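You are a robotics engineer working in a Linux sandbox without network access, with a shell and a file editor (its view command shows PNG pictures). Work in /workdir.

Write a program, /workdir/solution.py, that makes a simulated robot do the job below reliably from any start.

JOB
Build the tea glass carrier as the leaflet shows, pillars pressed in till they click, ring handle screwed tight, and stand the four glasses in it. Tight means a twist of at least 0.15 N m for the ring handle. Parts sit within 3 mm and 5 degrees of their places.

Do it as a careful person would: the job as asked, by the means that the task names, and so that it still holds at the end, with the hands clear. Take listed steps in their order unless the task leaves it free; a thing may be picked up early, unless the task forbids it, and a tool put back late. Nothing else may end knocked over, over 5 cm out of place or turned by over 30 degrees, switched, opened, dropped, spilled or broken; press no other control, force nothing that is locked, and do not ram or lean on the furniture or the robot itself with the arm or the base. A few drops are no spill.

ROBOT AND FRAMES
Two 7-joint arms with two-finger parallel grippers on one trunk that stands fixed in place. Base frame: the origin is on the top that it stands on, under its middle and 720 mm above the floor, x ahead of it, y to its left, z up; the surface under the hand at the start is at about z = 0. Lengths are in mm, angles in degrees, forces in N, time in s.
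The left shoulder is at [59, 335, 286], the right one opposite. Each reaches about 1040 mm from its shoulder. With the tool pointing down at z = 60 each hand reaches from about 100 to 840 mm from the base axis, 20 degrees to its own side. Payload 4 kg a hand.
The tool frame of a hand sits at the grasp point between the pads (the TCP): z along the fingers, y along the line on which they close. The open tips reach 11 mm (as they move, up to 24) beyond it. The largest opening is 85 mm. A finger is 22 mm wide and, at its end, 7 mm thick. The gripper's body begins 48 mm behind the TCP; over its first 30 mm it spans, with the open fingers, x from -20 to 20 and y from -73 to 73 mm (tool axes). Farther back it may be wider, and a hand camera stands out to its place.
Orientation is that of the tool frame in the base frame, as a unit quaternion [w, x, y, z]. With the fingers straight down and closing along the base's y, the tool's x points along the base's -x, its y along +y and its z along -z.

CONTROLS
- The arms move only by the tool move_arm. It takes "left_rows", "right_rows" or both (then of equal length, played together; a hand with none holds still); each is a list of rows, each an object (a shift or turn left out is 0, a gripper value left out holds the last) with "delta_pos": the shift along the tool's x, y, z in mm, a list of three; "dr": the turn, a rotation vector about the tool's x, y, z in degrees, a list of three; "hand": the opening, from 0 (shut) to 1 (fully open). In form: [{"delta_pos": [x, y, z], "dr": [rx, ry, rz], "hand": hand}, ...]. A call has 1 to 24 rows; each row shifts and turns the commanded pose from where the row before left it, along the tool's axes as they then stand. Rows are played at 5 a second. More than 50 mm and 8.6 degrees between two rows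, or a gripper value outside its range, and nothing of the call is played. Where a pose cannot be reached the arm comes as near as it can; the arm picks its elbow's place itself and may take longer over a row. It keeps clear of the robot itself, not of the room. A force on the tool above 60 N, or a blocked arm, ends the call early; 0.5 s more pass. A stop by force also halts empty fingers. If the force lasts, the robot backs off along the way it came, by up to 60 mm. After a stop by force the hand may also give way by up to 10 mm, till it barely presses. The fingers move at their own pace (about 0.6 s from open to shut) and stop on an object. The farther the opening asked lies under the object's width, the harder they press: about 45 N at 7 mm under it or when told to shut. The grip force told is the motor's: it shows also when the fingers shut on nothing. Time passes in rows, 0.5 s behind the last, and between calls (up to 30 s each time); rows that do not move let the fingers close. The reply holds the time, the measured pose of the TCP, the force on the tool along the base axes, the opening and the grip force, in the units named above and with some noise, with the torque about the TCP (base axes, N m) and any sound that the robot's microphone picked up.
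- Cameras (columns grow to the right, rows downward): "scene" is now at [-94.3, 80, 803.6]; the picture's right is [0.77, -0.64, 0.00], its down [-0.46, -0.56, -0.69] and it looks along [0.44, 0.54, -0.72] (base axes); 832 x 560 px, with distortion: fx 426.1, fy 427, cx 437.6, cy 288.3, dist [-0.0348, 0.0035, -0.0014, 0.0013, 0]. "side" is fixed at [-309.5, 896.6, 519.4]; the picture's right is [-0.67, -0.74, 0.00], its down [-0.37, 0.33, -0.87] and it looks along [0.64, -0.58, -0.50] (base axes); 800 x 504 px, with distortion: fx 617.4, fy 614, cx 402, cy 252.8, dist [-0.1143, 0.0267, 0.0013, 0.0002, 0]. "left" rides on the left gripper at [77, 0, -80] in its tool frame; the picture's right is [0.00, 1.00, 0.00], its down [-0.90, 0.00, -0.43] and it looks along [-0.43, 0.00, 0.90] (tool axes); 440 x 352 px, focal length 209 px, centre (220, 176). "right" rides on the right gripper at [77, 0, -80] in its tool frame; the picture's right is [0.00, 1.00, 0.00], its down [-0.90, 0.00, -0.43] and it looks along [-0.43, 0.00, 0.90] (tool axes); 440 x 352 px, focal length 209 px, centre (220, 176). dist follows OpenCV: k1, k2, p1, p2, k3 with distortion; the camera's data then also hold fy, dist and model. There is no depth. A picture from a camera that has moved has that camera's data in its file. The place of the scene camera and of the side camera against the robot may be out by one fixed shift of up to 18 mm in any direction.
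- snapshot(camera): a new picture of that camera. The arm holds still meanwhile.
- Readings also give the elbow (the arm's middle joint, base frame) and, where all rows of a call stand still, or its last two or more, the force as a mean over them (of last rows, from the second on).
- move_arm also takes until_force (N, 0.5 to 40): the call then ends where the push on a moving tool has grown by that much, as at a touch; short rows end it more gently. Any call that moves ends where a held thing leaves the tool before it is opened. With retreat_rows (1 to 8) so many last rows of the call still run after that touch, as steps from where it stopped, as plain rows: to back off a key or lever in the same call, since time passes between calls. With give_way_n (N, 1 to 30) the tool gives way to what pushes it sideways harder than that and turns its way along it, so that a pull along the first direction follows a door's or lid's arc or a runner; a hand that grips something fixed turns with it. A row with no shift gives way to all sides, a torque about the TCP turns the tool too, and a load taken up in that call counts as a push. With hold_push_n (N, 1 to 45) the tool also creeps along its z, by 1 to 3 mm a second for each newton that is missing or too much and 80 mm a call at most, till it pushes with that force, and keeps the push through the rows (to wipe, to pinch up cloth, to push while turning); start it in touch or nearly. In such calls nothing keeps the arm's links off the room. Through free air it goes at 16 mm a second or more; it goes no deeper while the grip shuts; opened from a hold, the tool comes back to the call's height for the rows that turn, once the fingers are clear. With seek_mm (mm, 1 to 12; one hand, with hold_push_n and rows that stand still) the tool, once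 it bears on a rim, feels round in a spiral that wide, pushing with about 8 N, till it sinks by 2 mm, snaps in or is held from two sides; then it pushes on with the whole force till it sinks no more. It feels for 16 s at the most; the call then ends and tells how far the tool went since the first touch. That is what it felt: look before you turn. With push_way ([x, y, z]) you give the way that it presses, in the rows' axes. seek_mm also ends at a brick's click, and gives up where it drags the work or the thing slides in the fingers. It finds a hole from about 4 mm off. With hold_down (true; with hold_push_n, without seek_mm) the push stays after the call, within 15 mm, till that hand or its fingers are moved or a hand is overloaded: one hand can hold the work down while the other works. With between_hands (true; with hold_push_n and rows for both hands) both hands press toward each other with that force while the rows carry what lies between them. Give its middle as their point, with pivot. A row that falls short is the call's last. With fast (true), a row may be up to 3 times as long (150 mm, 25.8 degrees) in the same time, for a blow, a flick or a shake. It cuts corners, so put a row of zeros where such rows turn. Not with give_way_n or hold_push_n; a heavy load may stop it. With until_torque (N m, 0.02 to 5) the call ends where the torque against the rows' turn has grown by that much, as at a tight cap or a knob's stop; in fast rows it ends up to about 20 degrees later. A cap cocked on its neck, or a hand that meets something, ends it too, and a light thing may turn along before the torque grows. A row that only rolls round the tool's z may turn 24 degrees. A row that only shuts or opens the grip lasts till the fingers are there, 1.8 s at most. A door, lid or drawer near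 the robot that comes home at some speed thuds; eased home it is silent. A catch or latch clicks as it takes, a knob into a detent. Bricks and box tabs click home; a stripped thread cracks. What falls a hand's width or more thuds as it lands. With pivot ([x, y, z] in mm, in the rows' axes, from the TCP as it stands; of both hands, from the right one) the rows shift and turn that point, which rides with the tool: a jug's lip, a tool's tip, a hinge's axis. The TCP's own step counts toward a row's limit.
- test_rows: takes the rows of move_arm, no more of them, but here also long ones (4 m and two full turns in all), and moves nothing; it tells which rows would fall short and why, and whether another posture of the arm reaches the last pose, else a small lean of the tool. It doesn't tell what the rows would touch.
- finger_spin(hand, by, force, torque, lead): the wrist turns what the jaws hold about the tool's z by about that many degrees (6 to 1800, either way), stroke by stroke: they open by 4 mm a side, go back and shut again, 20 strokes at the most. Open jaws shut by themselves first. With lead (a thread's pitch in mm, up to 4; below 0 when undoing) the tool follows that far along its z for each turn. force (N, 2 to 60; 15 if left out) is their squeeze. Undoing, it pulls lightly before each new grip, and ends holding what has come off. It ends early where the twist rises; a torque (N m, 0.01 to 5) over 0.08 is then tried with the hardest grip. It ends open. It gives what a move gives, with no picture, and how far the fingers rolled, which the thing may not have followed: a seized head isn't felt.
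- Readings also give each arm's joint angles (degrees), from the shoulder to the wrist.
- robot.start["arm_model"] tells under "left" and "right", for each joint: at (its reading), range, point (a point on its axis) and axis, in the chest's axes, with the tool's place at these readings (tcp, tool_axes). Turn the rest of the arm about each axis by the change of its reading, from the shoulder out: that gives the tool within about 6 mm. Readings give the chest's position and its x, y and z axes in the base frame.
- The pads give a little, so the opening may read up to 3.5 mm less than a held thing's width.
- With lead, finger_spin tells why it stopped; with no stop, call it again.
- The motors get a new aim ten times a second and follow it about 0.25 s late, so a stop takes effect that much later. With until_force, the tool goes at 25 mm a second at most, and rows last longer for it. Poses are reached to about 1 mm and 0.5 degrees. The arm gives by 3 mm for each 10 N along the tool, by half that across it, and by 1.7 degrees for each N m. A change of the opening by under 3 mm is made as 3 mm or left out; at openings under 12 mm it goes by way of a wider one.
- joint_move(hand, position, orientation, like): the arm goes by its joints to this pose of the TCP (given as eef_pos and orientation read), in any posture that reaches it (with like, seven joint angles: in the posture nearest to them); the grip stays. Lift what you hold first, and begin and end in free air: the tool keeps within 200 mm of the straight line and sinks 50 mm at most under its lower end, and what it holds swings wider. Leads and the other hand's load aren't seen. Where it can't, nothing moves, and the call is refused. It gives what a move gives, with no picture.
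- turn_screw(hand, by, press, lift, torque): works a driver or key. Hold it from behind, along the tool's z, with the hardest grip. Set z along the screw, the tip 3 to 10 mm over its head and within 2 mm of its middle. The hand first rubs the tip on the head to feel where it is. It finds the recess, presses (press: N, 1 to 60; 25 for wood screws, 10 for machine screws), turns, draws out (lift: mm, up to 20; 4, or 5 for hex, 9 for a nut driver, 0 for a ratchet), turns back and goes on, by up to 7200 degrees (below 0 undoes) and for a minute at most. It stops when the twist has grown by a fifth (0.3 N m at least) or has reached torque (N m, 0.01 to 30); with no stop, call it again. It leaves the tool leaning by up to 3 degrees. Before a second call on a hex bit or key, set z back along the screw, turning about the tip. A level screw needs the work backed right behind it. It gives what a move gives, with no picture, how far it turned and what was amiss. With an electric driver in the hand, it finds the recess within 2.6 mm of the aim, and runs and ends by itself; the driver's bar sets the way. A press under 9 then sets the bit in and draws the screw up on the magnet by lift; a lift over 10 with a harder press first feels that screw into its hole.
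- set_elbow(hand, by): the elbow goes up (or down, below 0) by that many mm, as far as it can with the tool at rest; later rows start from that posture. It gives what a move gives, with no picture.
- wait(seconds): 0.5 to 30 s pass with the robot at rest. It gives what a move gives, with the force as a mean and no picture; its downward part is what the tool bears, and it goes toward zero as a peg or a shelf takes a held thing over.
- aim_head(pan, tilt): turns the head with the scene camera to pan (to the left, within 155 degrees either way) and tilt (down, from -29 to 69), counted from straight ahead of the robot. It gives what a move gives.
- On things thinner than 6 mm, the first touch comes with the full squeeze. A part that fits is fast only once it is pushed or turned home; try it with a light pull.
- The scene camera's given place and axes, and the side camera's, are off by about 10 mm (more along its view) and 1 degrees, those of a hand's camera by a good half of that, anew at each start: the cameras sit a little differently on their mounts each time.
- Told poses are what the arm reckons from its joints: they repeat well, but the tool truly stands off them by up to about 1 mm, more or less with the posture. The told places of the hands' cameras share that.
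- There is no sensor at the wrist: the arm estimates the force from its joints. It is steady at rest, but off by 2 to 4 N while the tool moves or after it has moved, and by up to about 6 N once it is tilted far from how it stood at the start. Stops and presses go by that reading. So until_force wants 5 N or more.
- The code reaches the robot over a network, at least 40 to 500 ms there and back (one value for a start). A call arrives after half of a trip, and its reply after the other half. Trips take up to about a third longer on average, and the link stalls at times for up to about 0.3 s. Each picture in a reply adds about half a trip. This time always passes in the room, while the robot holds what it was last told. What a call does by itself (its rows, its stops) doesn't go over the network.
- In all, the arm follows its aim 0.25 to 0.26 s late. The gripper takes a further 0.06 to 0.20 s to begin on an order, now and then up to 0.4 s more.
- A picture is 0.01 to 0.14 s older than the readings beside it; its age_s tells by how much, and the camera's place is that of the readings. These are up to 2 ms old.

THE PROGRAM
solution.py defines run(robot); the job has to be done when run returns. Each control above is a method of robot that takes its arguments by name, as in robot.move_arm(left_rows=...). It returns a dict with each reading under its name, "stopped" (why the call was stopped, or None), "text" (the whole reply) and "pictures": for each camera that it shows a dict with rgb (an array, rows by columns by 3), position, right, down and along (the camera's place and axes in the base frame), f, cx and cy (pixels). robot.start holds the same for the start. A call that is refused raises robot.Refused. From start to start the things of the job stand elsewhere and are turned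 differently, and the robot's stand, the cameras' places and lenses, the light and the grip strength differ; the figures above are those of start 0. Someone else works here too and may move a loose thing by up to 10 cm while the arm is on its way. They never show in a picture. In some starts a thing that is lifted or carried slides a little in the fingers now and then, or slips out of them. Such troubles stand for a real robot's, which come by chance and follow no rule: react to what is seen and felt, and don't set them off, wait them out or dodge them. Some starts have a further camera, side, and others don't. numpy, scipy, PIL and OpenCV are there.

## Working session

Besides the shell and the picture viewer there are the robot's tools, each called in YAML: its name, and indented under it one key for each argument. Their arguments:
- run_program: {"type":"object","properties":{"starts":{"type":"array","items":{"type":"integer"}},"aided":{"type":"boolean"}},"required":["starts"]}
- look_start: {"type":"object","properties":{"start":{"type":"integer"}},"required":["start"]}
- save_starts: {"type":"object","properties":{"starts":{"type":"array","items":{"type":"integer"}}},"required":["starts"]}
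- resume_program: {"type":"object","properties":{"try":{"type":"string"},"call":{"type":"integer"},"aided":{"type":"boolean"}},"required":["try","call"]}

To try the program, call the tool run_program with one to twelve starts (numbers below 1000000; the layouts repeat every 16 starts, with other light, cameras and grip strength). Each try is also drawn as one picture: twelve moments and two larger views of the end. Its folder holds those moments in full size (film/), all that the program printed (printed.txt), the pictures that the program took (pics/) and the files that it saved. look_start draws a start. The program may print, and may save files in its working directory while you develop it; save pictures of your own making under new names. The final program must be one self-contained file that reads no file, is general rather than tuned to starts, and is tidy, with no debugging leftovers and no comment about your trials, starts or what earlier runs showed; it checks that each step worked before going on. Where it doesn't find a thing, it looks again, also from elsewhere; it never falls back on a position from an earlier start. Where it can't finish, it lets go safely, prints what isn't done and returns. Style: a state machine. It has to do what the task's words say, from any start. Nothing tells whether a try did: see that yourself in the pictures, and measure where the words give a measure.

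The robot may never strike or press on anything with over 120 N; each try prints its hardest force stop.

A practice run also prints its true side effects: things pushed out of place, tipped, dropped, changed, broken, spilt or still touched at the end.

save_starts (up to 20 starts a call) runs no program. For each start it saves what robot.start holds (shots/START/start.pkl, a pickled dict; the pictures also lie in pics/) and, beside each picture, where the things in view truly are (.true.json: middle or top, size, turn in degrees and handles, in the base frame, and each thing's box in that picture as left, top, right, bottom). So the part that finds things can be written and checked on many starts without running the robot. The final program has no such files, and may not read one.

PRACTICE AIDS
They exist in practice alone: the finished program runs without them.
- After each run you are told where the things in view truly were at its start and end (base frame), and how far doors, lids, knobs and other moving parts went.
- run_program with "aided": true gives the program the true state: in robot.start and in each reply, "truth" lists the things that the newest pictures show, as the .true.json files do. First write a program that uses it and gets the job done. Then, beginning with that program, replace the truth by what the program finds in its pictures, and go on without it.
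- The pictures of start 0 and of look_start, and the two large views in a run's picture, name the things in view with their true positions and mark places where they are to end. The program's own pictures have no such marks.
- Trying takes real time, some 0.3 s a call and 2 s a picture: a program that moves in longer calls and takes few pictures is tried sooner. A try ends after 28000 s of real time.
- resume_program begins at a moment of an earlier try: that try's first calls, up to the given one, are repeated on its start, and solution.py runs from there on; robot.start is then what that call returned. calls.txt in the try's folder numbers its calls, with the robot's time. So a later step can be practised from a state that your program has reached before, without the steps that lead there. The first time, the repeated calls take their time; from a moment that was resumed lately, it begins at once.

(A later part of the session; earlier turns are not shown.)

```bash
cd /workdir && cat src/10_core.py src/20_arm.py
```

```text
"""Builds the tea glass carrier and stands the four glasses in it.

The left arm does the work with its hand camera; the right arm keeps out of the way.
Lengths are in mm and angles in degrees, in the robot's base frame unless said otherwise.
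"""
import copy
import itertools
from collections import namedtuple
from contextlib import suppress
from enum import Enum
from functools import cache, cached_property, lru_cache, partial, wraps

import cv2
import numpy as np
from scipy.spatial.distance import cdist
from scipy.spatial.transform import Rotation

# ---------------------------------------------------------------------------------------------
# The kit
# ---------------------------------------------------------------------------------------------

BOARD_HALF, BOARD_HEIGHT = (170.0, 215.0), 9.0
RACK = ((-97.5, -145.5), (50.0, 50.0), 12.0)        # what is fixed on the board: middle, half size, height
RAILS = [((-93.0, y), (65.0, 16.0), 10.0) for y in (-64.0, 64.0)]
LEAFLET_HALF_WIDTH, LEAFLET_LENGTH, LEAFLET_LEAN = 215.0, 326.0, 35.0
SQUARE = 75.0                       # half the side of the base and of the plate
BASE_HEIGHT = 20.0
SEAT_OFFSET, CORK_RADIUS = 40.0, 22.1
CORK_COLOUR = np.array([170.0, 134.0, 87.0])
SOCKET_OFFSET, SOCKET_RADIUS = 64.0, 4.0
PIN_LENGTH, PLATE_LEVEL, SLEEVE_LEVEL = 9.0, 48.0, 98.0     # levels of their tops over the base
ROD_RADIUS, ROD_HEIGHT = 4.0, 107.0
PLATE_THICKNESS, BIG_HOLE_RADIUS = 6.0, 25.6
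CORNERS = np.array([[1, 1, 0], [-1, 1, 0], [-1, -1, 0], [1, -1, 0]], float)
SIDES = np.array([[1, 0, 0], [0, 1, 0], [-1, 0, 0], [0, -1, 0]], float)

UP = np.array([0.0, 0.0, 1.0])
FINGERS_DOWN = np.diag([-1.0, 1.0, -1.0])
MAX_OPENING = 85.0
CAMERA_PLACE = np.array([77.0, 0.0, -80.0])


class Setback(Exception):
    """A step did not work; the state machine looks at the scene again and retries."""


# ---------------------------------------------------------------------------------------------
# Geometry
# ---------------------------------------------------------------------------------------------

def norm(v):
    return float(np.linalg.norm(v))


def unit(v):
    v = np.asarray(v, float)
    return v / np.maximum(np.linalg.norm(v, axis=-1, keepdims=True), 1e-9)


def rotation(vector):
    """The matrix of a rotation vector."""
    return cv2.Rodrigues(np.radians(np.asarray(vector, float)))[0]


def rotation_vector(matrix):
    return Rotation.from_matrix(matrix).as_rotvec(degrees=True)


def spin(yaw):
    return rotation([0, 0, yaw])


def heading(v):
    return float(np.degrees(np.arctan2(v[1], v[0])))


def wrapped(angle):
    return (angle + 180) % 360 - 180


def angle_between(a, b):
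    return float(np.degrees(np.arccos(np.clip(unit(a) @ unit(b), -1, 1))))


def swing(a, b):
    """The rotation vector of the shortest turn that takes direction a to direction b."""
    return unit(np.cross(a, b)) * angle_between(a, b)


def circle(count):
    t = np.linspace(0, 2 * np.pi, count, endpoint=False)
    return np.c_[np.cos(t), np.sin(t), np.zeros(count)]


class Pose:
    """A place and an orientation; pose * other chains them, pose(points) maps points."""

    def __init__(self, p=(0, 0, 0), R=np.eye(3)):
        self.p, self.R = np.array(p, float), np.array(R, float)

    def __mul__(self, other):
        return Pose(self(other.p), self.R @ other.R)

    def __call__(self, points):
        return np.asarray(points, float) @ self.R.T + self.p

    def inverse(self):
        return Pose(-self.R.T @ self.p, self.R.T)

    def shifted(self, offset):
        return Pose(self.p + offset, self.R)

    def raised(self, height):
        return self.shifted(height * UP)

    def at_height(self, z):
        return self.raised(z - self.p[2])

    def nudged(self, change):
        """Shifted by change[:3] and turned about its own origin by change[3:]."""
        return Pose(self.p + change[:3], rotation(change[3:6]) @ self.R)

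    @property
    def axis(self):
        return self.R[:, 2]

    @property
    def yaw(self):
        return heading(self.R[:, 0])

    @property
    def tilt(self):
        return angle_between(self.axis, UP)


def tool_orientation(yaw, lean=(0, 0)):
    """Fingers down, turned by yaw about the vertical, then leant by a level rotation vector."""
    return rotation([lean[0], lean[1], 0]) @ spin(yaw) @ FINGERS_DOWN


def tool_angles(R):
    """The lean (two numbers) and the yaw of a tool orientation."""
    lean = swing(-UP, R[:, 2])
    return np.array([lean[0], lean[1], heading((rotation(lean).T @ R @ FINGERS_DOWN)[:, 0])])


def fingertip(opening):
    """How far the fingertips reach beyond the TCP at this opening."""
    return min(24.5, np.sqrt(57.15 ** 2 - (opening / 2 - 4.9) ** 2) - 32.0)


@lru_cache(maxsize=64)
def hand_boxes(opening):
    """The hand as boxes (low corner, high corner) in the tool frame, those of the fingertips first."""
    tip, half = fingertip(opening), opening / 2

    def span(z):
        return np.interp(z, (-85, tip - 46), (max(68, half + 31), half + 31))

    finger = [((-11, half, tip - 8), (11, half + 8, tip)),
              ((-11, half, tip - 38), (11, half + 14, tip - 8)),
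              ((-15, half, tip - 52), (15, span(tip - 52), tip - 38)),
              ((-17, half, -48), (17, span(-48), tip - 52))]
    fingers = [box for a, b in finger for box in ((a, b), ((a[0], -b[1], a[2]), (b[0], -a[1], b[2])))]
    body = [((-20, -span(low), low), (20, span(low), high)) for low, high in ((-62, -48), (-100, -62))]
    body += [((-38, -38, -190), (38, 38, -85)),
             ((-62, -62, -380), (62, 62, -190)),
             ((-54, -19, -122), (-30, 19, -78)),
             ((30, -14, -120), (96, 14, -76)),
             ((30, -48, -168), (74, 48, -128))]
    return np.array(fingers + body, float)


def box_corners(boxes):
    pick = np.array(list(itertools.product((0, 1), repeat=3)))
    return boxes[:, pick, np.arange(3)]


# ---------------------------------------------------------------------------------------------
# Motion
# ---------------------------------------------------------------------------------------------

class Arm:
    """Moves one arm through poses in the base frame and keeps its newest readings."""

    UPPER_ARM, FOREARM, HAND = 420.8, 314.3, 309.6
    EASY_POSTURE = [0, 10, 0, 90, 0, 80, 0]
    ROWS_PER_CALL = 24

    def __init__(self, robot, side):
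        self.robot, self.side = robot, side
        model = robot.start["arm_model"][side]
        self.shoulder = np.add(model["point"][1], robot.start["chest position"])
        self.roll_sign = np.sign(np.dot(model["axis"][6], np.array(model["tool_axes"])[2]))
        self.reply = robot.start
        self.aim = self.pose
        self.clicks = 0

    def read(self, name):
        return np.array(self.reply[f"{self.side}_{name}"], float)

    @property
    def pose(self):
        w, x, y, z = self.read("orientation")
        return Pose(self.read("eef_pos"), Rotation.from_quat([x, y, z, w]).as_matrix())

    @property
    def opening(self):
        return float(self.read("gripper_width"))

    def wrist(self, pose):
        return pose.p - self.HAND * pose.axis - self.shoulder

    def roll(self, pose, near=0.0):
        """The last joint's angle at this pose with the elbow up, within half a turn of near."""
        return wrapped(heading(self.wrist(pose)) - 180 - tool_angles(pose.R)[2] - near) + near

    def elbow(self, pose):
        """The elbow's highest place, from the shoulder, for this pose."""
        wrist = self.wrist(pose)
        distance, level = norm(wrist), norm(wrist[:2])
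        rise = np.arctan2(wrist[2], level) + np.arccos(np.clip(
            (self.UPPER_ARM ** 2 + distance ** 2 - self.FOREARM ** 2) / (2 * self.UPPER_ARM * distance), -1, 1))
        return self.UPPER_ARM * np.r_[np.cos(rise) * wrist[:2] / level, np.sin(rise)]

    def strain(self, pose):
        """Near 0 for a pose in easy reach, 1 or more for one at a joint's limit or where the wrist may flip."""
        wrist = self.wrist(pose)
        distance = norm(wrist)
        if not 245 < distance < 725 or norm(wrist[:2]) < 120:
            return 9.0
        forearm, across = unit(wrist - self.elbow(pose)), unit(np.cross(UP, wrist))
        bend = angle_between(forearm, pose.axis)
        twist = abs(heading([np.cross(across, forearm) @ pose.axis, across @ pose.axis]))
        return max(0.0, (290 - distance) / 38, (distance - 670) / 50, (bend - 95) / 18, (30 - bend) / 15,
                   (twist - 55) / 35, (abs(self.roll(pose)) + twist / 3 - 135) / 35)

    @property
    def flipped(self):
        """Whether the wrist has gone over into the posture in which it has little room to turn."""
        joints = self.read("joint angles")
        return joints[5] < 0 or abs(joints[4]) > 120

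    def path(self, poses, step, turn):
        """Poses on the way from the present aim through these, at most step and turn apart.

        Place, lean and yaw change evenly, and the yaw goes the way round that the wrist allows.
        """
        here = np.r_[self.aim.p, tool_angles(self.aim.R)]
        roll = self.roll(self.aim, self.roll_sign * self.read("joint angles")[6])
        here[5] = heading(self.wrist(self.aim)) - 180 - roll
        way = []
        for pose in poses:
            change = np.r_[pose.p, tool_angles(pose.R)] - here
            change[5] = wrapped(change[5])
            if abs(change[5]) > 15:
                change[5] = heading(self.wrist(pose)) - 180 - self.roll(pose) - here[5]
            count = int(np.ceil(max(norm(change[:3]) / step, norm(change[3:]) / turn, 1e-6)))
            for c in np.linspace(here, here + change, count + 1)[1:]:
                way.append(Pose(c[:3], tool_orientation(c[5], c[3:5])))
            here = here + change
        return way

    @staticmethod
    def _rows(start, way):
        steps = [a.inverse() * b for a, b in zip([start] + way, way)]
        return [{"delta_pos": s.p.tolist(), "dr": rotation_vector(s.R).tolist()} for s in steps]

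    def play(self, rows, **options):
        self.reply = self.robot.move_arm(**{f"{self.side}_rows": rows}, **options)
        self.clicks += "snap" in self.reply["text"]
        return self.reply

    def can_reach(self, *poses):
        """Whether the arm can go through these poses from where it is."""
        step, turn = 120.0, 40.0
        while len(way := self.path(poses, step, turn)) > self.ROWS_PER_CALL:
            step, turn = 1.3 * step, 1.3 * turn
        try:
            reply = self.robot.test_rows(**{f"{self.side}_rows": self._rows(self.aim, way)})
        except self.robot.Refused:
            return False
        return "fall short" not in reply["text"]

    def move(self, *poses, step=40.0, turn=8.0, opening=None, **options):
        """Goes through the poses. Returns whether a touch that was asked for ended the move."""
        way = self.path(poses, step, turn)
        way += way[-1:] * (not options)
        calls = int(np.ceil(len(way) / (self.ROWS_PER_CALL if options else 14)))
        for call, indices in enumerate(np.array_split(np.arange(len(way)), calls)):
            if call and not options:
                self.raise_elbow()
            part = [way[k] for k in indices]
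            rows = self._rows(self.aim, part)
            if opening is not None:
                rows[0]["hand"] = opening / MAX_OPENING
            reply = self.play(rows, **options)
            error = part[-1].inverse() * self.pose
            on_course = norm(error.p) < 1.3 and norm(rotation_vector(error.R)) < 0.5
            self.aim = part[-1] if on_course and not reply["stopped"] else self.pose
            if reply["stopped"] and "as was asked" in reply["stopped"]:
                return True
            if reply["stopped"]:
                raise Setback(f"the move was stopped ({reply['stopped']})")
            if "out of reach" in reply["text"]:
                self.aim = self.pose
                if norm(error.p) > 8 or norm(rotation_vector(error.R)) > 3:
                    raise Setback("a pose is out of reach")
        return False

    def push(self, force, rows, **options):
        """Plays the rows while pushing straight down with this force."""
        reply = self.play(rows, hold_push_n=force, push_way=(-UP @ self.pose.R).tolist(), **options)
        self.aim = self.pose
        return reply

    def settle(self, pose, within=0.45):
        """Trims away what is left between the measured pose and this one."""
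        for _ in range(3):
            error = self.pose.inverse() * pose
            if norm(error.p) < within and norm(rotation_vector(error.R)) < 0.3:
                break
            self.aim = self.pose
            self.move(pose)
        self.aim = pose

    def grip(self, opening):
        """Drives the fingers toward this opening and returns the one that they reach."""
        self.play([{"hand": float(np.clip(opening / MAX_OPENING, 0, 1))}])
        return self.opening

    def raise_elbow(self):
        """Takes the elbow back up if it has sunk toward the things on the table."""
        sunk = (self.shoulder + self.elbow(self.aim))[2] - self.read("elbow")[2]
        if sunk > 70:
            with suppress(self.robot.Refused):
                self.reply = self.robot.set_elbow(hand=self.side, by=sunk - 10)
            print('elbow', round(sunk), self.read('elbow')[2], self.pose.p - self.aim.p, self.read('joint angles'))  # DEV
            self.aim = self.pose

    def unwind(self, place):
        """Goes by the joints to an easy posture, with the fingers down at this place high above the things."""
        print('UNWIND', self.read('joint angles'))  # DEV
        self.move(self.aim.at_height(place[2]))
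        x, y, z, w = Rotation.from_matrix(tool_orientation(heading(place - self.shoulder) - 180)).as_quat()
        self.reply = self.robot.joint_move(hand=self.side, position=list(place), orientation=[w, x, y, z],
                                           like=self.EASY_POSTURE)
        print('UNWOUND', self.read('joint angles'), self.pose.p)  # DEV
        self.aim = self.pose

    def release(self, opening):
        """Opens the fingers; the arm then relaxes, and goes on from where that leaves it."""
        self.grip(opening)
        self.aim = self.pose
```

```bash
cd /workdir && cat src/30_camera.py src/35_shapes.py
```

```text
# ---------------------------------------------------------------------------------------------
# Pictures
# ---------------------------------------------------------------------------------------------

class Camera:
    """The hand camera, with its corrections for colour and for how it sits on its mount."""

    def __init__(self, arm):
        self.arm = arm
        self.correction = Pose()
        self.gain = np.ones(3, np.float32)
        self.slack = 16             # pixels by which the fingers may be off their computed outline

    def look(self):
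        picture = self.arm.robot.snapshot(camera=self.arm.side)["pictures"][self.arm.side]
        return View(self, picture, self.arm.pose, self.arm.opening)

    def balance(self, views, base):
        """Sets the gain so that the cork discs of the base show in their known colour."""
        cork = base(np.vstack([SEAT_OFFSET * c + 8 * circle(8) for c in CORNERS]))
        seen = np.vstack([v.sample(v.rgb, cork)[v.sees(cork)] for v in views])
        self.gain = (CORK_COLOUR / np.median(seen, axis=0)).astype(np.float32)


def kept(method):
    """Keeps what a method of a view returns, for as long as the camera's settings stay."""
    @wraps(method)
    def keeping(view, *args):
        key = (method.__name__, args, view.camera.slack, tuple(view.camera.gain))
        if key not in view.store:
            view.store[key] = method(view, *args)
        return view.store[key]
    return keeping


class View:
    """One picture, with its projection and the colour measures that tell the parts apart."""

    MIXES = {"light": (0, 1, 0), "teal": (-1, 0, 1), "brass": (0, 0.66, -1), "red": (1, -2, 1)}

    def __init__(self, camera, picture, tool, opening):
        self.camera, self.tool, self.opening = camera, tool, opening
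        axes = Rotation.from_matrix(np.c_[picture["right"], picture["down"], picture["along"]]).as_matrix()
        self.told = Pose(picture["position"], axes)
        self.focal = float(picture["f"])
        self.centre = np.array([picture["cx"], picture["cy"]]) - 0.5
        self.rgb = cv2.GaussianBlur(np.asarray(picture["rgb"], np.float32), (0, 0), 0.6)
        self.hiders = list(tool(hand_outline(opening)))
        self.store = {}

    def past(self, bodies):
        """The same view, in which these bodies (each a set of points) hide what lies behind them."""
        view = copy.copy(self)
        view.hiders, view.store = self.hiders + bodies, {}
        return view

    @property
    def pose(self):
        return self.told * self.camera.correction

    def project(self, points):
        pose = self.pose
        local = (points - pose.p) @ pose.R
        return local[..., :2] / np.maximum(local[..., 2:], 1.0) * self.focal + self.centre

    def on_level(self, pixel, z):
        """Where the ray through a pixel meets the level z."""
        ray = self.pose.R @ np.r_[(np.asarray(pixel) - self.centre) / self.focal, 1]
        return self.pose.p + ray * (z - self.pose.p[2]) / ray[2]

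    def sample(self, image, points):
        return sample(image, self.project(points))

    def sees(self, points):
        return self.sample(self.free(), points) > 0.99

    @kept
    def free(self):
        """1 where the hand does not hide the scene."""
        mask = np.zeros(self.rgb.shape[:2], np.uint8)
        for piece in self.hiders:
            pixels = np.clip(self.project(piece), -4000, 4000).round().astype(np.int32)
            cv2.fillConvexPoly(mask, cv2.convexHull(pixels), 1)
        mask = cv2.dilate(mask, cv2.getStructuringElement(cv2.MORPH_ELLIPSE, (2 * self.camera.slack + 1,) * 2))
        return np.pad(1.0 - mask[2:-2, 2:-2], 2).astype(np.float32)

    @kept
    def measure(self, name):
        """A picture in which the material of this name stands out."""
        rgb = self.rgb * self.camera.gain
        if name == "clear":
            return 70 * np.log(rgb.mean(2) + 20)
        return rgb @ np.array(self.MIXES[name], np.float32)

    @kept
    def mask(self, name):
        """From 0 to 1: how surely each pixel shows the teal plate, brass or the red sleeve."""
        red, green, blue = np.moveaxis(self.rgb * self.camera.gain, 2, 0)
        if name == "teal":
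            return np.clip(((green + blue) / 2 - red) / (green + 12) / 0.2 - 0.8, 0, 1)
        if name == "brass":
            return np.clip((self.measure(name) - 0.04 * green - 4) / 10, 0, 1) * (red > green)
        return np.clip((self.measure(name) - 0.2 * red - 10) / 14, 0, 1) * (red > blue)

    @kept
    def grain(self, name, blur):
        """The direction of the edges (as a doubled angle, fading where they are weak), and free()."""
        image = self.measure(name) if name == "clear" else 40 * self.mask(name)
        gx, gy = (cv2.Sobel(image, cv2.CV_32F, *order, scale=1 / 8) for order in ((1, 0), (0, 1)))
        xx, yy, xy = (cv2.GaussianBlur(p, (0, 0), blur) for p in (gx * gx, gy * gy, gx * gy))
        weight = self.free() / (xx + yy + 3)
        return np.dstack([(xx - yy) * weight, 2 * xy * weight, self.free()])


def hand_outline(opening):
    """Convex pieces that cover what the hand camera sees of the hand."""
    tip, half = fingertip(opening), opening / 2
    finger = [[(x, y, z) for x in (-11, 11) for y, z in
               ((half, tip), (half + 7, tip), (half + 14, tip - 9), (half + 14, tip - 38), (half, tip - 38))],
              [(x, y, z) for x in (-17, 17) for y, z in
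               ((half + 1, tip - 38), (half + 31, tip - 46), (72, -85), (10, -85), (min(half + 1, 12), -66))]]
    palm = [(x, y, z) for x in (-20, 20) for y, z in ((-26, -47), (26, -47), (40, -85), (0, -85), (-40, -85))]
    return np.array(finger + (np.array(finger) * [1, -1, 1]).tolist() + [palm], float)


def sample(image, pixels):
    """The image's values at these (column, row) places; 0 outside the picture."""
    flat = np.asarray(pixels, np.float32).reshape(-1, 2)
    padded = np.zeros((-len(flat) % 1024 + len(flat) or 1024, 2), np.float32)
    padded[:len(flat)] = flat
    values = cv2.remap(image, padded.reshape(-1, 1024, 2), None, cv2.INTER_LINEAR)
    return values.reshape((-1,) + image.shape[2:])[:len(flat)].reshape(pixels.shape[:-1] + image.shape[2:])


def level_grid(centre, half, cell, z):
    """A square of points on the level z; rows run along x and columns along y."""
    steps = np.arange(-half, half + cell / 2, cell)
    x, y = np.meshgrid(centre[0] + steps, centre[1] + steps, indexing="ij")
    return np.dstack([x, y, np.full_like(x, z)])


# ---------------------------------------------------------------------------------------------
# Shapes. An outline is an array of (point, direction along the edge, direction outward), in the
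# shape's own frame and for an eye in that frame; the shape's measure falls going outward.
# ---------------------------------------------------------------------------------------------

INWARD = np.array([[1], [1], [-1]])


def round_edge(centre, radius, count):
    radial = circle(count)
    return np.stack([centre + radius * radial, np.cross(UP, radial), radial], axis=1)


def straight_edge(start, end, outward, count):
    points = np.linspace(start, end, 2 * count + 1)[1::2]
    return np.stack(np.broadcast_arrays(points, unit(end - start), outward), axis=1)


def rectangle_edge(half, count):
    corners = CORNERS * [*half, 0]
    return np.vstack([straight_edge(corners[k - 1], corners[k], SIDES[k], count) for k in range(4)])


def rectangle_points(half, spacing):
    x, y = np.meshgrid(*(np.linspace(-h, h, int(2 * h / spacing) + 2) for h in half))
    return np.c_[x.ravel(), y.ravel(), np.zeros(x.size)]


def within(points, half):
    return (abs(points[..., :2]) < half).all(-1)


def in_discs(points, radius):
    return np.linalg.norm(abs(points[..., :2]) - SEAT_OFFSET, axis=-1) < radius


class Board:
    """Like the base and the plate, it has its origin in the middle of its top."""
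    name, measure, size = "board", "light", 235

    @staticmethod
    def pattern(points):
        """Where it shows its colour and where it does not."""
        inside = within(points, BOARD_HALF)
        return inside & ~within(points, np.subtract(BOARD_HALF, 15)), ~inside & within(points, np.add(BOARD_HALF, 15))

    @staticmethod
    def outline(eye):
        return rectangle_edge(BOARD_HALF, 30)


class Base:
    name, measure, size = "base", "light", 84
    skin = np.vstack([rectangle_points((SQUARE, SQUARE), 9)] +
                     [ROD_RADIUS * SIDES + z * UP for z in np.linspace(0, ROD_HEIGHT, 20)])

    @staticmethod
    def pattern(points):
        cork = in_discs(points, CORK_RADIUS)
        return cork, within(points, SQUARE) & ~cork

    @staticmethod
    def outline(eye):
        corks = [round_edge(SEAT_OFFSET * c, CORK_RADIUS, 28) for c in CORNERS]
        sockets = [round_edge(SOCKET_OFFSET * s, SOCKET_RADIUS, 10) * INWARD for s in SIDES]
        return np.vstack(corks + sockets)


class Plate:
    name, measure, size, radius, least_score = "plate", "teal", 84, SQUARE, 0.33
    skin = np.vstack([[p for p in rectangle_points((SQUARE, SQUARE), 9) if not in_discs(p, BIG_HOLE_RADIUS)],
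                      rectangle_edge((SQUARE, SQUARE), 10)[:, 0] - PLATE_THICKNESS * UP])

    @staticmethod
    def pattern(points):
        body = within(points, SQUARE) & ~in_discs(points, BIG_HOLE_RADIUS)
        return body, ~body & within(points, SQUARE + 9)

    @staticmethod
    def outline(eye):
        edges = np.vstack([round_edge(SEAT_OFFSET * c, BIG_HOLE_RADIUS, 28) * INWARD for c in CORNERS] +
                          [rectangle_edge((SQUARE, SQUARE), 12)])
        wall_shows = ((eye - edges[:, 0]) * edges[:, 2]).sum(1) > 0
        edges[wall_shows, 0, 2] -= PLATE_THICKNESS
        return edges


class Turned:
    """A part made of cones (low z, low radius, high z, high radius), with its origin at mid-length."""

    def __init__(self, name, measure, cones, tilts, least_score):
        self.name, self.measure, self.cones = name, measure, cones
        self.tilts, self.least_score = tilts, least_score       # tilts at rest, the likeliest group first
        self.half = -cones[0][0]
        self.radius = max(max(r0, r1) for _, r0, _, r1 in cones)

    def pieces(self, eye):
        for z0, r0, z1, r1 in self.cones:
            slope, bearing = (r1 - r0) / (z1 - z0), heading(eye)
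            limit = (r0 + slope * (eye[2] - z0)) / max(norm(eye[:2]), 1e-6)
            for z, r, end_shows in ((z0, r0, eye[2] < z0), (z1, r1, eye[2] > z1)):
                edge = round_edge(z * UP, r, int(10 + r))
                side_shows = edge[:, 2] @ spin(bearing)[:, 0] > limit
                edge[:, 2] += (z - (z0 + z1) / 2) / (z1 - z0) * UP * side_shows[:, None]
                yield edge if self.measure == "clear" and z == z1 else edge[side_shows != end_shows]
            for sign in (-1, 1) if abs(limit) < 1 else ():
                out = spin(bearing + sign * np.degrees(np.arccos(limit)))[:, 0]
                length = (z1 - z0) * np.sqrt(1 - unit(eye)[2] ** 2)
                yield straight_edge(r0 * out + z0 * UP, r1 * out + z1 * UP, out, int(length / 5 + 1))

    def contains(self, points, margin=0.4):
        r, z = np.hypot(points[..., 0], points[..., 1]), points[..., 2]
        return np.any([(abs(2 * z - z0 - z1) < z1 - z0 - margin) & (r < np.interp(z, (z0, z1), (r0, r1)) - margin)
                       for z0, r0, z1, r1 in self.cones], axis=0)

    def outline(self, eye):
        edges = np.vstack(list(self.pieces(eye)))
        if self.measure == "clear":
            return edges
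        rays = edges[:, :1] + np.linspace(-60, 60, 49)[:, None] * unit(edges[:, :1] - eye)
        return edges[~self.contains(rays).any(1)]

    @cached_property
    def skin(self):
        """Points that cover the surface."""
        return np.vstack([r * circle(int(6 + r / 2)) + z * UP for z0, r0, z1, r1 in self.cones
                          for z, r in np.linspace((z0, r0), (z1, r1), int((z1 - z0) / 9 + 2))])

    def resting(self, tilt, bearing):
        """Its pose when it rests on the origin, with its top tilted toward the bearing."""
        pose = Pose(R=spin(bearing) @ rotation([0, tilt, 0]))
        return pose.raised(-pose(self.skin)[:, 2].min())

    def rests(self, tilts):
        return [self.resting(tilt, bearing) for tilt in tilts
                for bearing in range(0, 360 if tilt else 180 if self is HANDLE else 1, 15)]


class Handle(Turned):
    """The hub with the ring on top of it, in its yz plane."""

    RING_Z, RING_RADIUS, WIRE_RADIUS = 6.5, 19.0, 3.3

    def wire(self, count):
        radial = circle(count)[:, [2, 0, 1]]
        return self.RING_Z * UP + self.RING_RADIUS * radial, np.cross([1, 0, 0], radial)

    def pieces(self, eye):
        yield from super().pieces(eye)
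        middle, along = self.wire(28)
        across = unit(np.cross(along, middle - eye))
        for out in (across, -across):
            yield np.stack([middle + self.WIRE_RADIUS * out, along, out], axis=1)

    def contains(self, points, margin=0.4):
        off_ring = np.hypot(points[..., 1], points[..., 2] - self.RING_Z) - self.RING_RADIUS
        return super().contains(points, margin) | (np.hypot(off_ring, points[..., 0]) < self.WIRE_RADIUS - margin)

    @cached_property
    def skin(self):
        middle, _ = self.wire(16)
        return np.vstack([Turned.skin.func(self)] + [middle + [x, 0, 0] for x in (-3.5, 3.5)] +
                         [middle + self.WIRE_RADIUS * unit(middle - self.RING_Z * UP)])


BOARD, BASE, PLATE = Board(), Base(), Plate()
PILLAR = Turned("pillar", "brass", [(-28.5, 3, -26.5, 4.3), (-26.5, 4.3, -19, 4.3), (-19, 7, 22, 7),
                                    (22, 3, 26.5, 3), (26.5, 3, 28.5, 1.3)], [(0,), (90,)], 0.33)
SLEEVE = Turned("sleeve", "red", [(-25, 9, -23, 11), (-23, 11, 23, 11), (23, 11, 25, 9)], [(90, 0)], 0.33)
HANDLE = Handle("ring handle", "brass", [(-30, 12.5, -14.7, 12.5)], [(103, 91, 0)], 0.33)
GLASS = Turned("glass", "clear", [(-42.5, 20, 42.5, 27)], [(0,), (85, 45)], 0.33)
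STEPS = [PILLAR] * 4 + [PLATE, SLEEVE, HANDLE] + [GLASS] * 4


# ---------------------------------------------------------------------------------------------
# Matching shapes to pictures
# ---------------------------------------------------------------------------------------------

Trace = namedtuple("Trace", "points pixels normals expected")
Sighting = namedtuple("Sighting", "pose support seen")


def seen_outline(view, shape, pose):
    """A shape's outline points, with their pixels and outward unit normals in the picture."""
    edges = shape.outline(pose.inverse()(view.pose.p))
    pixels, along, outward = (view.project(pose(edges[:, 0] + 0.2 * d)) for d in (0, edges[:, 1], edges[:, 2]))
    normals = unit(along - pixels)[:, ::-1] * [1, -1]
    return edges[:, 0], pixels, normals * np.where((normals * (outward - pixels)).sum(1) < 0, -1, 1)[:, None]


def doubled(normals):
    return np.c_[normals[:, 0] ** 2 - normals[:, 1] ** 2, 2 * normals[:, 0] * normals[:, 1]]


def agreement(views, shape, pose, shifts, blur):
    """For each shift of the pose: how well the edges in the pictures run along the shape's outline."""
    total, seen, expected = 0.0, 0.0, 0
    for view in views:
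        points, _, normals = seen_outline(view, shape, pose)
        grain = view.sample(view.grain(shape.measure, blur), pose(points) + shifts[:, None])
        total = total + np.einsum("snk,nk->s", grain[..., :2], doubled(normals))
        seen, expected = seen + grain[..., 2].sum(1), expected + len(points)
    return total / (seen + 0.2 * expected)


def agreement_at(views, shape, pose):
    return float(agreement(views, shape, pose, np.zeros((1, 3)), 1.0)[0])


def trace_outline(view, shape, pose, reach):
    """Looks for a shape's outline up to reach pixels to either side of where it is expected."""
    points, pixels, normals = seen_outline(view, shape, pose)
    offsets = np.arange(-reach - 1, reach + 1.01, 0.5)
    across = pixels[:, None] + offsets[:, None] * normals[:, None]
    if shape.measure == "clear":
        strength = np.einsum("nok,nk->no", sample(view.grain("clear", 1.0), across)[..., :2], doubled(normals))
        strength, floor = strength * (1 - 0.3 * (offsets / reach) ** 2), 0.25
    else:
        profile = sample(view.measure(shape.measure), across)
        strength, offsets, floor = profile[:, :-3] - profile[:, 3:], offsets[:-3] + 0.75, 4.0
    best = np.clip(strength.argmax(1), 1, strength.shape[1] - 2)
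    before, peak, after = (strength[np.arange(len(best)), best + k] for k in (-1, 0, 1))
    shift = offsets[best] + 0.25 * (after - before) / np.maximum(2 * peak - before - after, 1e-6)
    seen = sample(view.free(), pixels) > 0.99
    found = seen & (peak >= np.maximum(before, after)) & (peak > floor)
    return Trace(points[found], (pixels + shift[:, None] * normals)[found], normals[found], int(seen.sum()))


def fit_outlines(views, shape, place, spread, reaches):
    """Fits the parameters x of the shape's pose place(x, view), from 0 and with about this spread.

    Also returns the share of the visible outline points that were found in place, and their number.
    """
    spread = np.asarray(spread, float)
    x = np.zeros(len(spread))
    for reach in reaches:
        traces = [trace_outline(v, shape, place(x, v), reach) for v in views]

        def misses(x):
            return np.concatenate([((v.project(place(x, v)(t.points)) - t.pixels) * t.normals).sum(1)
                                   for v, t in zip(views, traces)])

        now = misses(x)
        slopes = np.array([(misses(x + 0.01 * step) - now) / 0.01 for step in np.diag(spread)]).T
        change = np.zeros(len(x))
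        for _ in range(6):
            weights = 1 / (1 + ((now + slopes @ change) / max(0.4, reach / 5)) ** 2)
            change = -np.linalg.solve(slopes.T * weights @ slopes + np.eye(len(x)),
                                      slopes.T * weights @ now + x / spread)
        x = x + change * spread
    seen = sum(t.expected for t in traces)
    return x, float((abs(misses(x)) < 1.0).sum() / max(seen, 1)), seen


LEVEL = (6, 6, 0.05, 0.05, 0.05, 4)         # spreads of a part that is known to rest flat at its height
LOOSE = (6, 6, 3, 6, 6, 6)


def fit_pose(views, shape, pose, spread, reaches=(5, 3, 2, 2)):
    x, support, seen = fit_outlines(views, shape, lambda x, view: pose.nudged(x), spread, reaches)
    return Sighting(pose.nudged(x), support, seen)


def calibrate(camera, views, base):
    """Finds the camera's mount from several views of the base, and returns the base's sighting."""
    start = camera.correction

    def place(x, view):
        camera.correction = start.nudged(x[6:])
        return base.nudged(x[:6])

    spread = (8, 8, 0.1, 0.01, 0.01, 3, 6, 6, 6, 0.8, 0.8, 0.8)
    x, support, seen = fit_outlines(views, BASE, place, spread, (12, 12, 8, 4, 2, 2))
    return Sighting(place(x, None), support, seen)
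```

```bash
cd /workdir && cat src/40_square.py src/45_search.py
```

```text
def spot(view, shape, z):
    """The best match of the board, the base or the plate with its top on the level z: (score, pose)."""
    cell = 5.0 if shape is BOARD else 3.0
    grid = level_grid(view.on_level(view.centre, z), 450, cell, z)
    free, teal = view.sample(view.free(), grid), view.sample(view.mask("teal"), grid)
    light, warm = view.measure("light"), -view.measure("teal")
    image = view.sample({BOARD: np.clip(warm / 20 - 0.5, 0, 1), BASE: light / (light.mean() + 1),
                         PLATE: view.mask("teal")}[shape], grid)
    patch = level_grid((0, 0), cell * round(1.3 * shape.size / cell), cell, 0)

    def mean(values, mask):
        return cv2.filter2D(values * free, -1, mask.astype(np.float32) / mask.sum(), borderType=cv2.BORDER_CONSTANT)

    best = (0.0, Pose())
    for yaw in np.arange(-45, 45, 2.5 if shape is BOARD else 5):
        masks = shape.pattern(patch @ spin(yaw))
        shown = [np.maximum(mean(1, m), 0.01) for m in masks]
        high, low = (mean(image, m) / s for m, s in zip(masks, shown))
        scatter = sum(mean(image ** 2, m) / s for m, s in zip(masks, shown)) - high ** 2 - low ** 2
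        score = (high - low) / np.sqrt(abs(scatter) + (high - low) ** 2 + 0.02) * np.sqrt(np.minimum(*shown))
        if shape is BASE:
            score *= mean(teal, masks[1]) < 0.1
        at = np.unravel_index(score.argmax(), score.shape)
        if score[at] > best[0]:
            best = (float(score[at]), Pose(grid[at], spin(yaw)))
    return best


def leaflet_foot(view, board):
    """How far behind the board's middle the leaflet's white lower edge meets the table."""
    steps = np.arange(BOARD_HALF[0] + 15, BOARD_HALF[0] + 130)
    x, y = np.meshgrid(steps, np.linspace(-190, 190, 40), indexing="ij")
    white = np.median(view.sample(view.rgb.min(2), board(np.dstack([x, y, 0 * x - BOARD_HEIGHT]))), axis=1)
    rise = white[4:] - white[:-4]
    return float(steps[np.argmax(rise > 0.7 * rise.max()) + 2])


def nearest_views(views, point, count=5):
    showing = [v for v in views if v.sees(point + 30 * SIDES).mean() > 0.4]
    return sorted(showing, key=lambda v: norm(v.pose.p - point))[:count]


def shows_colour(views, shape, points):
    """For each point, the share of the views in which the shape's colour shows near it."""
    grown = np.ones((15, 15), np.uint8)
    shown = sum(v.sample(cv2.dilate(v.mask(shape.measure), grown) * v.free(), points) for v in views)
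    return shown / (sum(v.sample(v.free(), points) for v in views) + 0.5)


def best_guesses(views, shape, rests, places):
    """Tries the resting poses at all these places; yields (score, pose) for the best of each patch."""
    patches = np.floor((places - places.min(0)) / 90).astype(int) @ [1, 100, 0]
    for patch in np.unique(patches):
        here = places[patches == patch]
        middle = here.mean(0)
        near = nearest_views(views, middle + 25 * UP)
        for rest in rests if len(near) > 1 else ():
            scores = agreement(near, shape, rest.shifted(middle), here - middle, 1.6)
            for _ in range(4 if shape is PILLAR else 2):
                best = here[scores.argmax()]
                yield scores.max(), rest.shifted(best)
                scores[np.linalg.norm(here - best, axis=1) < 2 * shape.radius] = -1


# ---------------------------------------------------------------------------------------------
# What is known of the scene
# ---------------------------------------------------------------------------------------------

class Thing:
    def __init__(self, shape, pose, score=1.0):
        self.shape, self.pose, self.score = shape, pose, score

    @property
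    def points(self):
        return self.pose(self.shape.skin)

    @property
    def upright(self):
        return self.pose.tilt < 12 or self.shape is PLATE

    @property
    def frame(self):
        """The axes against which grasps are given; a fallen thing's top lies toward their x."""
        if self.upright:
            return self.pose.R
        if self.shape is HANDLE:
            across = self.pose.R[:, 1] * np.sign(self.pose.R[:, 1] @ np.cross(UP, self.pose.axis))
            return np.c_[unit(np.cross(across, UP)), across, unit(np.cross(np.cross(across, UP), across))]
        return spin(heading(self.pose.axis))


class Scene:
    def __init__(self, board, leaflet, base):
        self.board, self.leaflet, self.base = board, leaflet, base
        self.loose = []
        self.mounted = []           # things with their poses in the base's frame

    def things(self):
        return (self.loose + [Thing(BASE, self.base)] +
                [Thing(t.shape, self.base * t.pose) for t in self.mounted])

    def floor(self, points):
        """The height of the board or the table under these points."""
        return BOARD_HEIGHT * within(self.board.inverse()(points), BOARD_HALF)

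    def level(self, points):
        """The height of whatever a thing would rest on at these points."""
        local, z = self.board.inverse()(points), self.floor(points)
        for middle, half, height in [RACK] + RAILS:
            z = np.where(within(local - [*middle, 0], half), BOARD_HEIGHT + height, z)
        for thing in self.things():
            if thing.shape in (BASE, PLATE):
                z = np.where(within(thing.pose.inverse()(points), SQUARE), np.maximum(z, round(thing.pose.p[2])), z)
        return z

    def before_leaflet(self, points):
        """How far these points are in front of the leaflet's face."""
        x, y, z = np.moveaxis(self.board.inverse()(points), -1, 0)
        lean = np.radians(LEAFLET_LEAN)
        front = (self.leaflet - x) * np.cos(lean) + (z + BOARD_HEIGHT) * np.sin(lean)
        return np.maximum(front, abs(y) - LEAFLET_HALF_WIDTH)

    def obstacles(self, without=None):
        leaflet = Pose([self.leaflet, 0, -BOARD_HEIGHT], rotation([0, LEAFLET_LEAN - 90, 0]))
        fixed = [rectangle_edge(BOARD_HALF, 70)[:, 0],
                 leaflet(rectangle_points((LEAFLET_LENGTH / 2, LEAFLET_HALF_WIDTH), 11) + [LEAFLET_LENGTH / 2, 0, 0])]
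        fixed += [rectangle_points(half, 8) + [*middle, height] for middle, half, height in [RACK] + RAILS]
        return np.vstack([self.board(np.vstack(fixed))] + [t.points for t in self.things() if t is not without])

    def tableware(self):
        """Points of the space beside the board in which the tea things may stand."""
        profile = [(45, 30), (50, 60), (60, 90), (80, 110), (100, 140), (125, 170), (150, 170), (180, 170),
                   (210, 170), (240, 170)]
        return self.board([(x, side * (BOARD_HALF[1] + gap), z - BOARD_HEIGHT) for side in (-1, 1)
                           for gap, z in profile for x in range(-200, 330, 25)])

    def seats(self, shape, step=15):
        """The free places of this part, as poses in the base's frame."""
        places = {PILLAR: SOCKET_OFFSET * SIDES + (PILLAR.half - PIN_LENGTH) * UP, PLATE: [PLATE_LEVEL * UP],
                  SLEEVE: [(PLATE_LEVEL + SLEEVE.half) * UP], HANDLE: [(SLEEVE_LEVEL + HANDLE.half) * UP],
                  GLASS: SEAT_OFFSET * CORNERS + GLASS.half * UP}[shape]
        taken = [t.pose.p for t in self.mounted if t.shape is shape]
        return [Pose(p, spin(yaw)) for p in places if all(norm(p - q) > 20 for q in taken)
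                for yaw in range(0, 360, max(step, 90) if shape is PLATE else step)]

    def missing(self, shape):
        """How many things of this shape are not accounted for."""
        return STEPS.count(shape) - sum(t.shape is shape for t in self.loose + self.mounted)

    def refit_base(self, views):
        """Measures the carrier's place again, by the plate once that is on; returns whether it is there."""
        mark = next((t for t in self.mounted if t.shape is PLATE), Thing(BASE, Pose()))
        above = [self.base(t.points) for t in self.mounted if t.pose.p[2] > mark.pose.p[2] or t.shape is GLASS]
        sighting = fit_pose([v.past(above) for v in views], mark.shape, self.base * mark.pose, LEVEL, (6, 3, 2))
        print('base', sighting.pose.p, '%.2f sup %.2f n %d' % (sighting.pose.yaw, sighting.support, sighting.seen))  # DEV
        if sighting.support > 0.45:
            self.base = sighting.pose * mark.pose.inverse()
        return sighting.support > 0.45

    def locate_base(self, view):
        """Finds the carrier, also where it has been moved; returns whether it did."""
        if self.refit_base([view]):
            return True
        known = self.base
        shape, level = (PLATE, PLATE_LEVEL) if any(t.shape is PLATE for t in self.mounted) else (BASE, 0)
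        for floor in (BOARD_HEIGHT, 0):
            _, top = spot(view, shape, floor + BASE_HEIGHT + level)
            self.base = Pose(top.p - level * UP, spin(known.yaw + wrapped(4 * (top.yaw - known.yaw)) / 4))
            if self.refit_base([view]):
                return True
        self.base = known
        return False

    def seated(self, views, shape, seats, within_mm=3.0):
        """The part, in the base's frame, if the pictures show it in one of these seats."""
        near = nearest_views(views, self.base(seats[0].p))
        if not near:
            return None
        seat = max(seats, key=lambda seat: agreement_at(near, shape, self.base * seat))
        pose = self.base * seat
        seen = fit_pose(near, shape, pose, (1, 1, within_mm / 2, 1.5, 1.5, 6)).pose
        print('seated?', shape.name, len(near), seen.p - pose.p, 'tilt %.1f score %.2f' % (seen.tilt, agreement_at(near, shape, seen)))  # DEV
        if agreement_at(near, shape, seen) > 0.22 and norm(seen.p - pose.p) < within_mm and seen.tilt < 5:
            return Thing(shape, Pose(seat.p, spin(seen.yaw - self.base.yaw)))
        return None

    def review(self, views):
        """Strikes off the mounted parts that the pictures do not show.

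        The plate vouches for the pillars, and the ring handle for all that it holds down.
        """
        shapes = [t.shape for t in self.mounted]
        hidden = (PILLAR, PLATE, SLEEVE) if HANDLE in shapes else (PILLAR,) if PLATE in shapes else ()
        self.mounted = [t for t in self.mounted if t.shape in hidden or self.seated(views, t.shape, [t.pose])]

    def fits_in(self, thing):
        """Whether a thing could really rest like this."""
        shape, points = thing.shape, thing.points
        above = points[:, 2] - self.level(points)
        if np.percentile(above, 8) < (-12 if shape is PILLAR and thing.upright else -4) or above.min() > 5:
            return False
        if 15 < thing.pose.tilt < 65 and cdist(points[points[:, 2] > thing.pose.p[2]], self.obstacles()).min() > 12:
            return False
        others = self.things()
        return (self.before_leaflet(points).min() > -7 and
                sum(shape.contains(thing.pose.inverse()(t.points), 2.5).sum() for t in others) < 12 and
                not any(t.shape is shape and norm(t.pose.p - thing.pose.p) < 1.6 * shape.radius for t in others))

    def find_plate(self, views):
        """Adds the plate to the loose things, however it lies."""
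        best = Sighting(None, 0.4, 0)
        for view, z in itertools.product(sorted(views, key=lambda v: -v.mask("teal").sum())[:4:3] + views[:1], (22, 70)):
            guess = spot(view, PLATE, z)[1]
            if len(near := nearest_views(views, guess.p, 8)) > 1 and self.before_leaflet(guess.p) > 30:
                sighting = fit_pose(near, PLATE, guess, (10, 10, 15, 10, 10, 6), (14, 10, 6, 4, 3, 2))
                best = max(best, sighting, key=lambda s: s.support)
        if best.pose:
            flat = Pose(best.pose.p, spin(best.pose.yaw))
            flat = flat.at_height(self.level(flat(PLATE.skin)).max() + PLATE_THICKNESS)
            print('plate', best.pose.p, '%.1f %.2f' % (best.pose.tilt, best.support), flat.p)  # DEV
            self.loose.append(Thing(PLATE, flat if best.pose.tilt < 1.5 and norm(flat.p - best.pose.p) < 2 else best.pose))

    def search(self, views):
        """Looks in the pictures for all that is not accounted for."""
        if self.missing(PLATE):
            self.find_plate(views)
        for shape in (PILLAR, SLEEVE, HANDLE, GLASS):
            if self.missing(shape):
                self.find(views, shape, self.missing(shape))

    def find(self, views, shape, wanted):
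        """Adds up to so many things of this shape to the loose ones."""
        grid = level_grid(self.board.p, 340, 3.5 if shape is GLASS else 2.5, 0).reshape(-1, 3)
        grid = grid[(self.before_leaflet(grid) > -5) & within(self.board.inverse()(grid), np.add(BOARD_HALF, 130))]
        levels = self.level(grid + np.vstack([0 * UP, shape.half / 2 * SIDES])[:, None])
        found = []
        for tilts in shape.tilts:
            guesses = []
            for level in np.unique(levels):
                places = grid[(levels == level).any(0)] + level * UP
                if shape is PILLAR and tilts == (0,) and level > BOARD_HEIGHT:
                    places = places - PIN_LENGTH * UP
                if shape is not GLASS:
                    places = places[shows_colour(views, shape, places + shape.half * UP * (0.4 if tilts[0] else 1)) > 0.4]
                if len(places):
                    guesses += best_guesses(views, shape, shape.rests(tilts), places)
            found += self.confirm(views, shape, guesses, wanted - len(found))
            if len(found) == wanted:
                break

    def confirm(self, views, shape, guesses, wanted):
        """Fits the best guesses, and adds the things that the pictures bear out to the loose ones."""
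        tried, fitted, found = [], [], []
        for score, pose in sorted(guesses, key=lambda guess: -guess[0]):
            if score < 0.15 or len(tried) == 10 * wanted + 10:
                break
            if sum(norm(pose.p - p) < 1.5 * shape.radius for p in tried) < 4 and self.before_leaflet(pose.p) > 0:
                tried.append(pose.p)
                near = nearest_views(views, pose.p)
                if len(near) > 1:
                    sighting = fit_pose(near, shape, pose, LEVEL if pose.tilt < 1 else LOOSE)
                    fitted.append(Thing(shape, sighting.pose, agreement_at(near, shape, sighting.pose)))
        for thing in sorted(fitted, key=lambda t: -t.score):
            if len(found) < wanted and thing.score > shape.least_score and self.fits_in(thing):
                found.append(thing)
                self.loose.append(thing)
        return found
```

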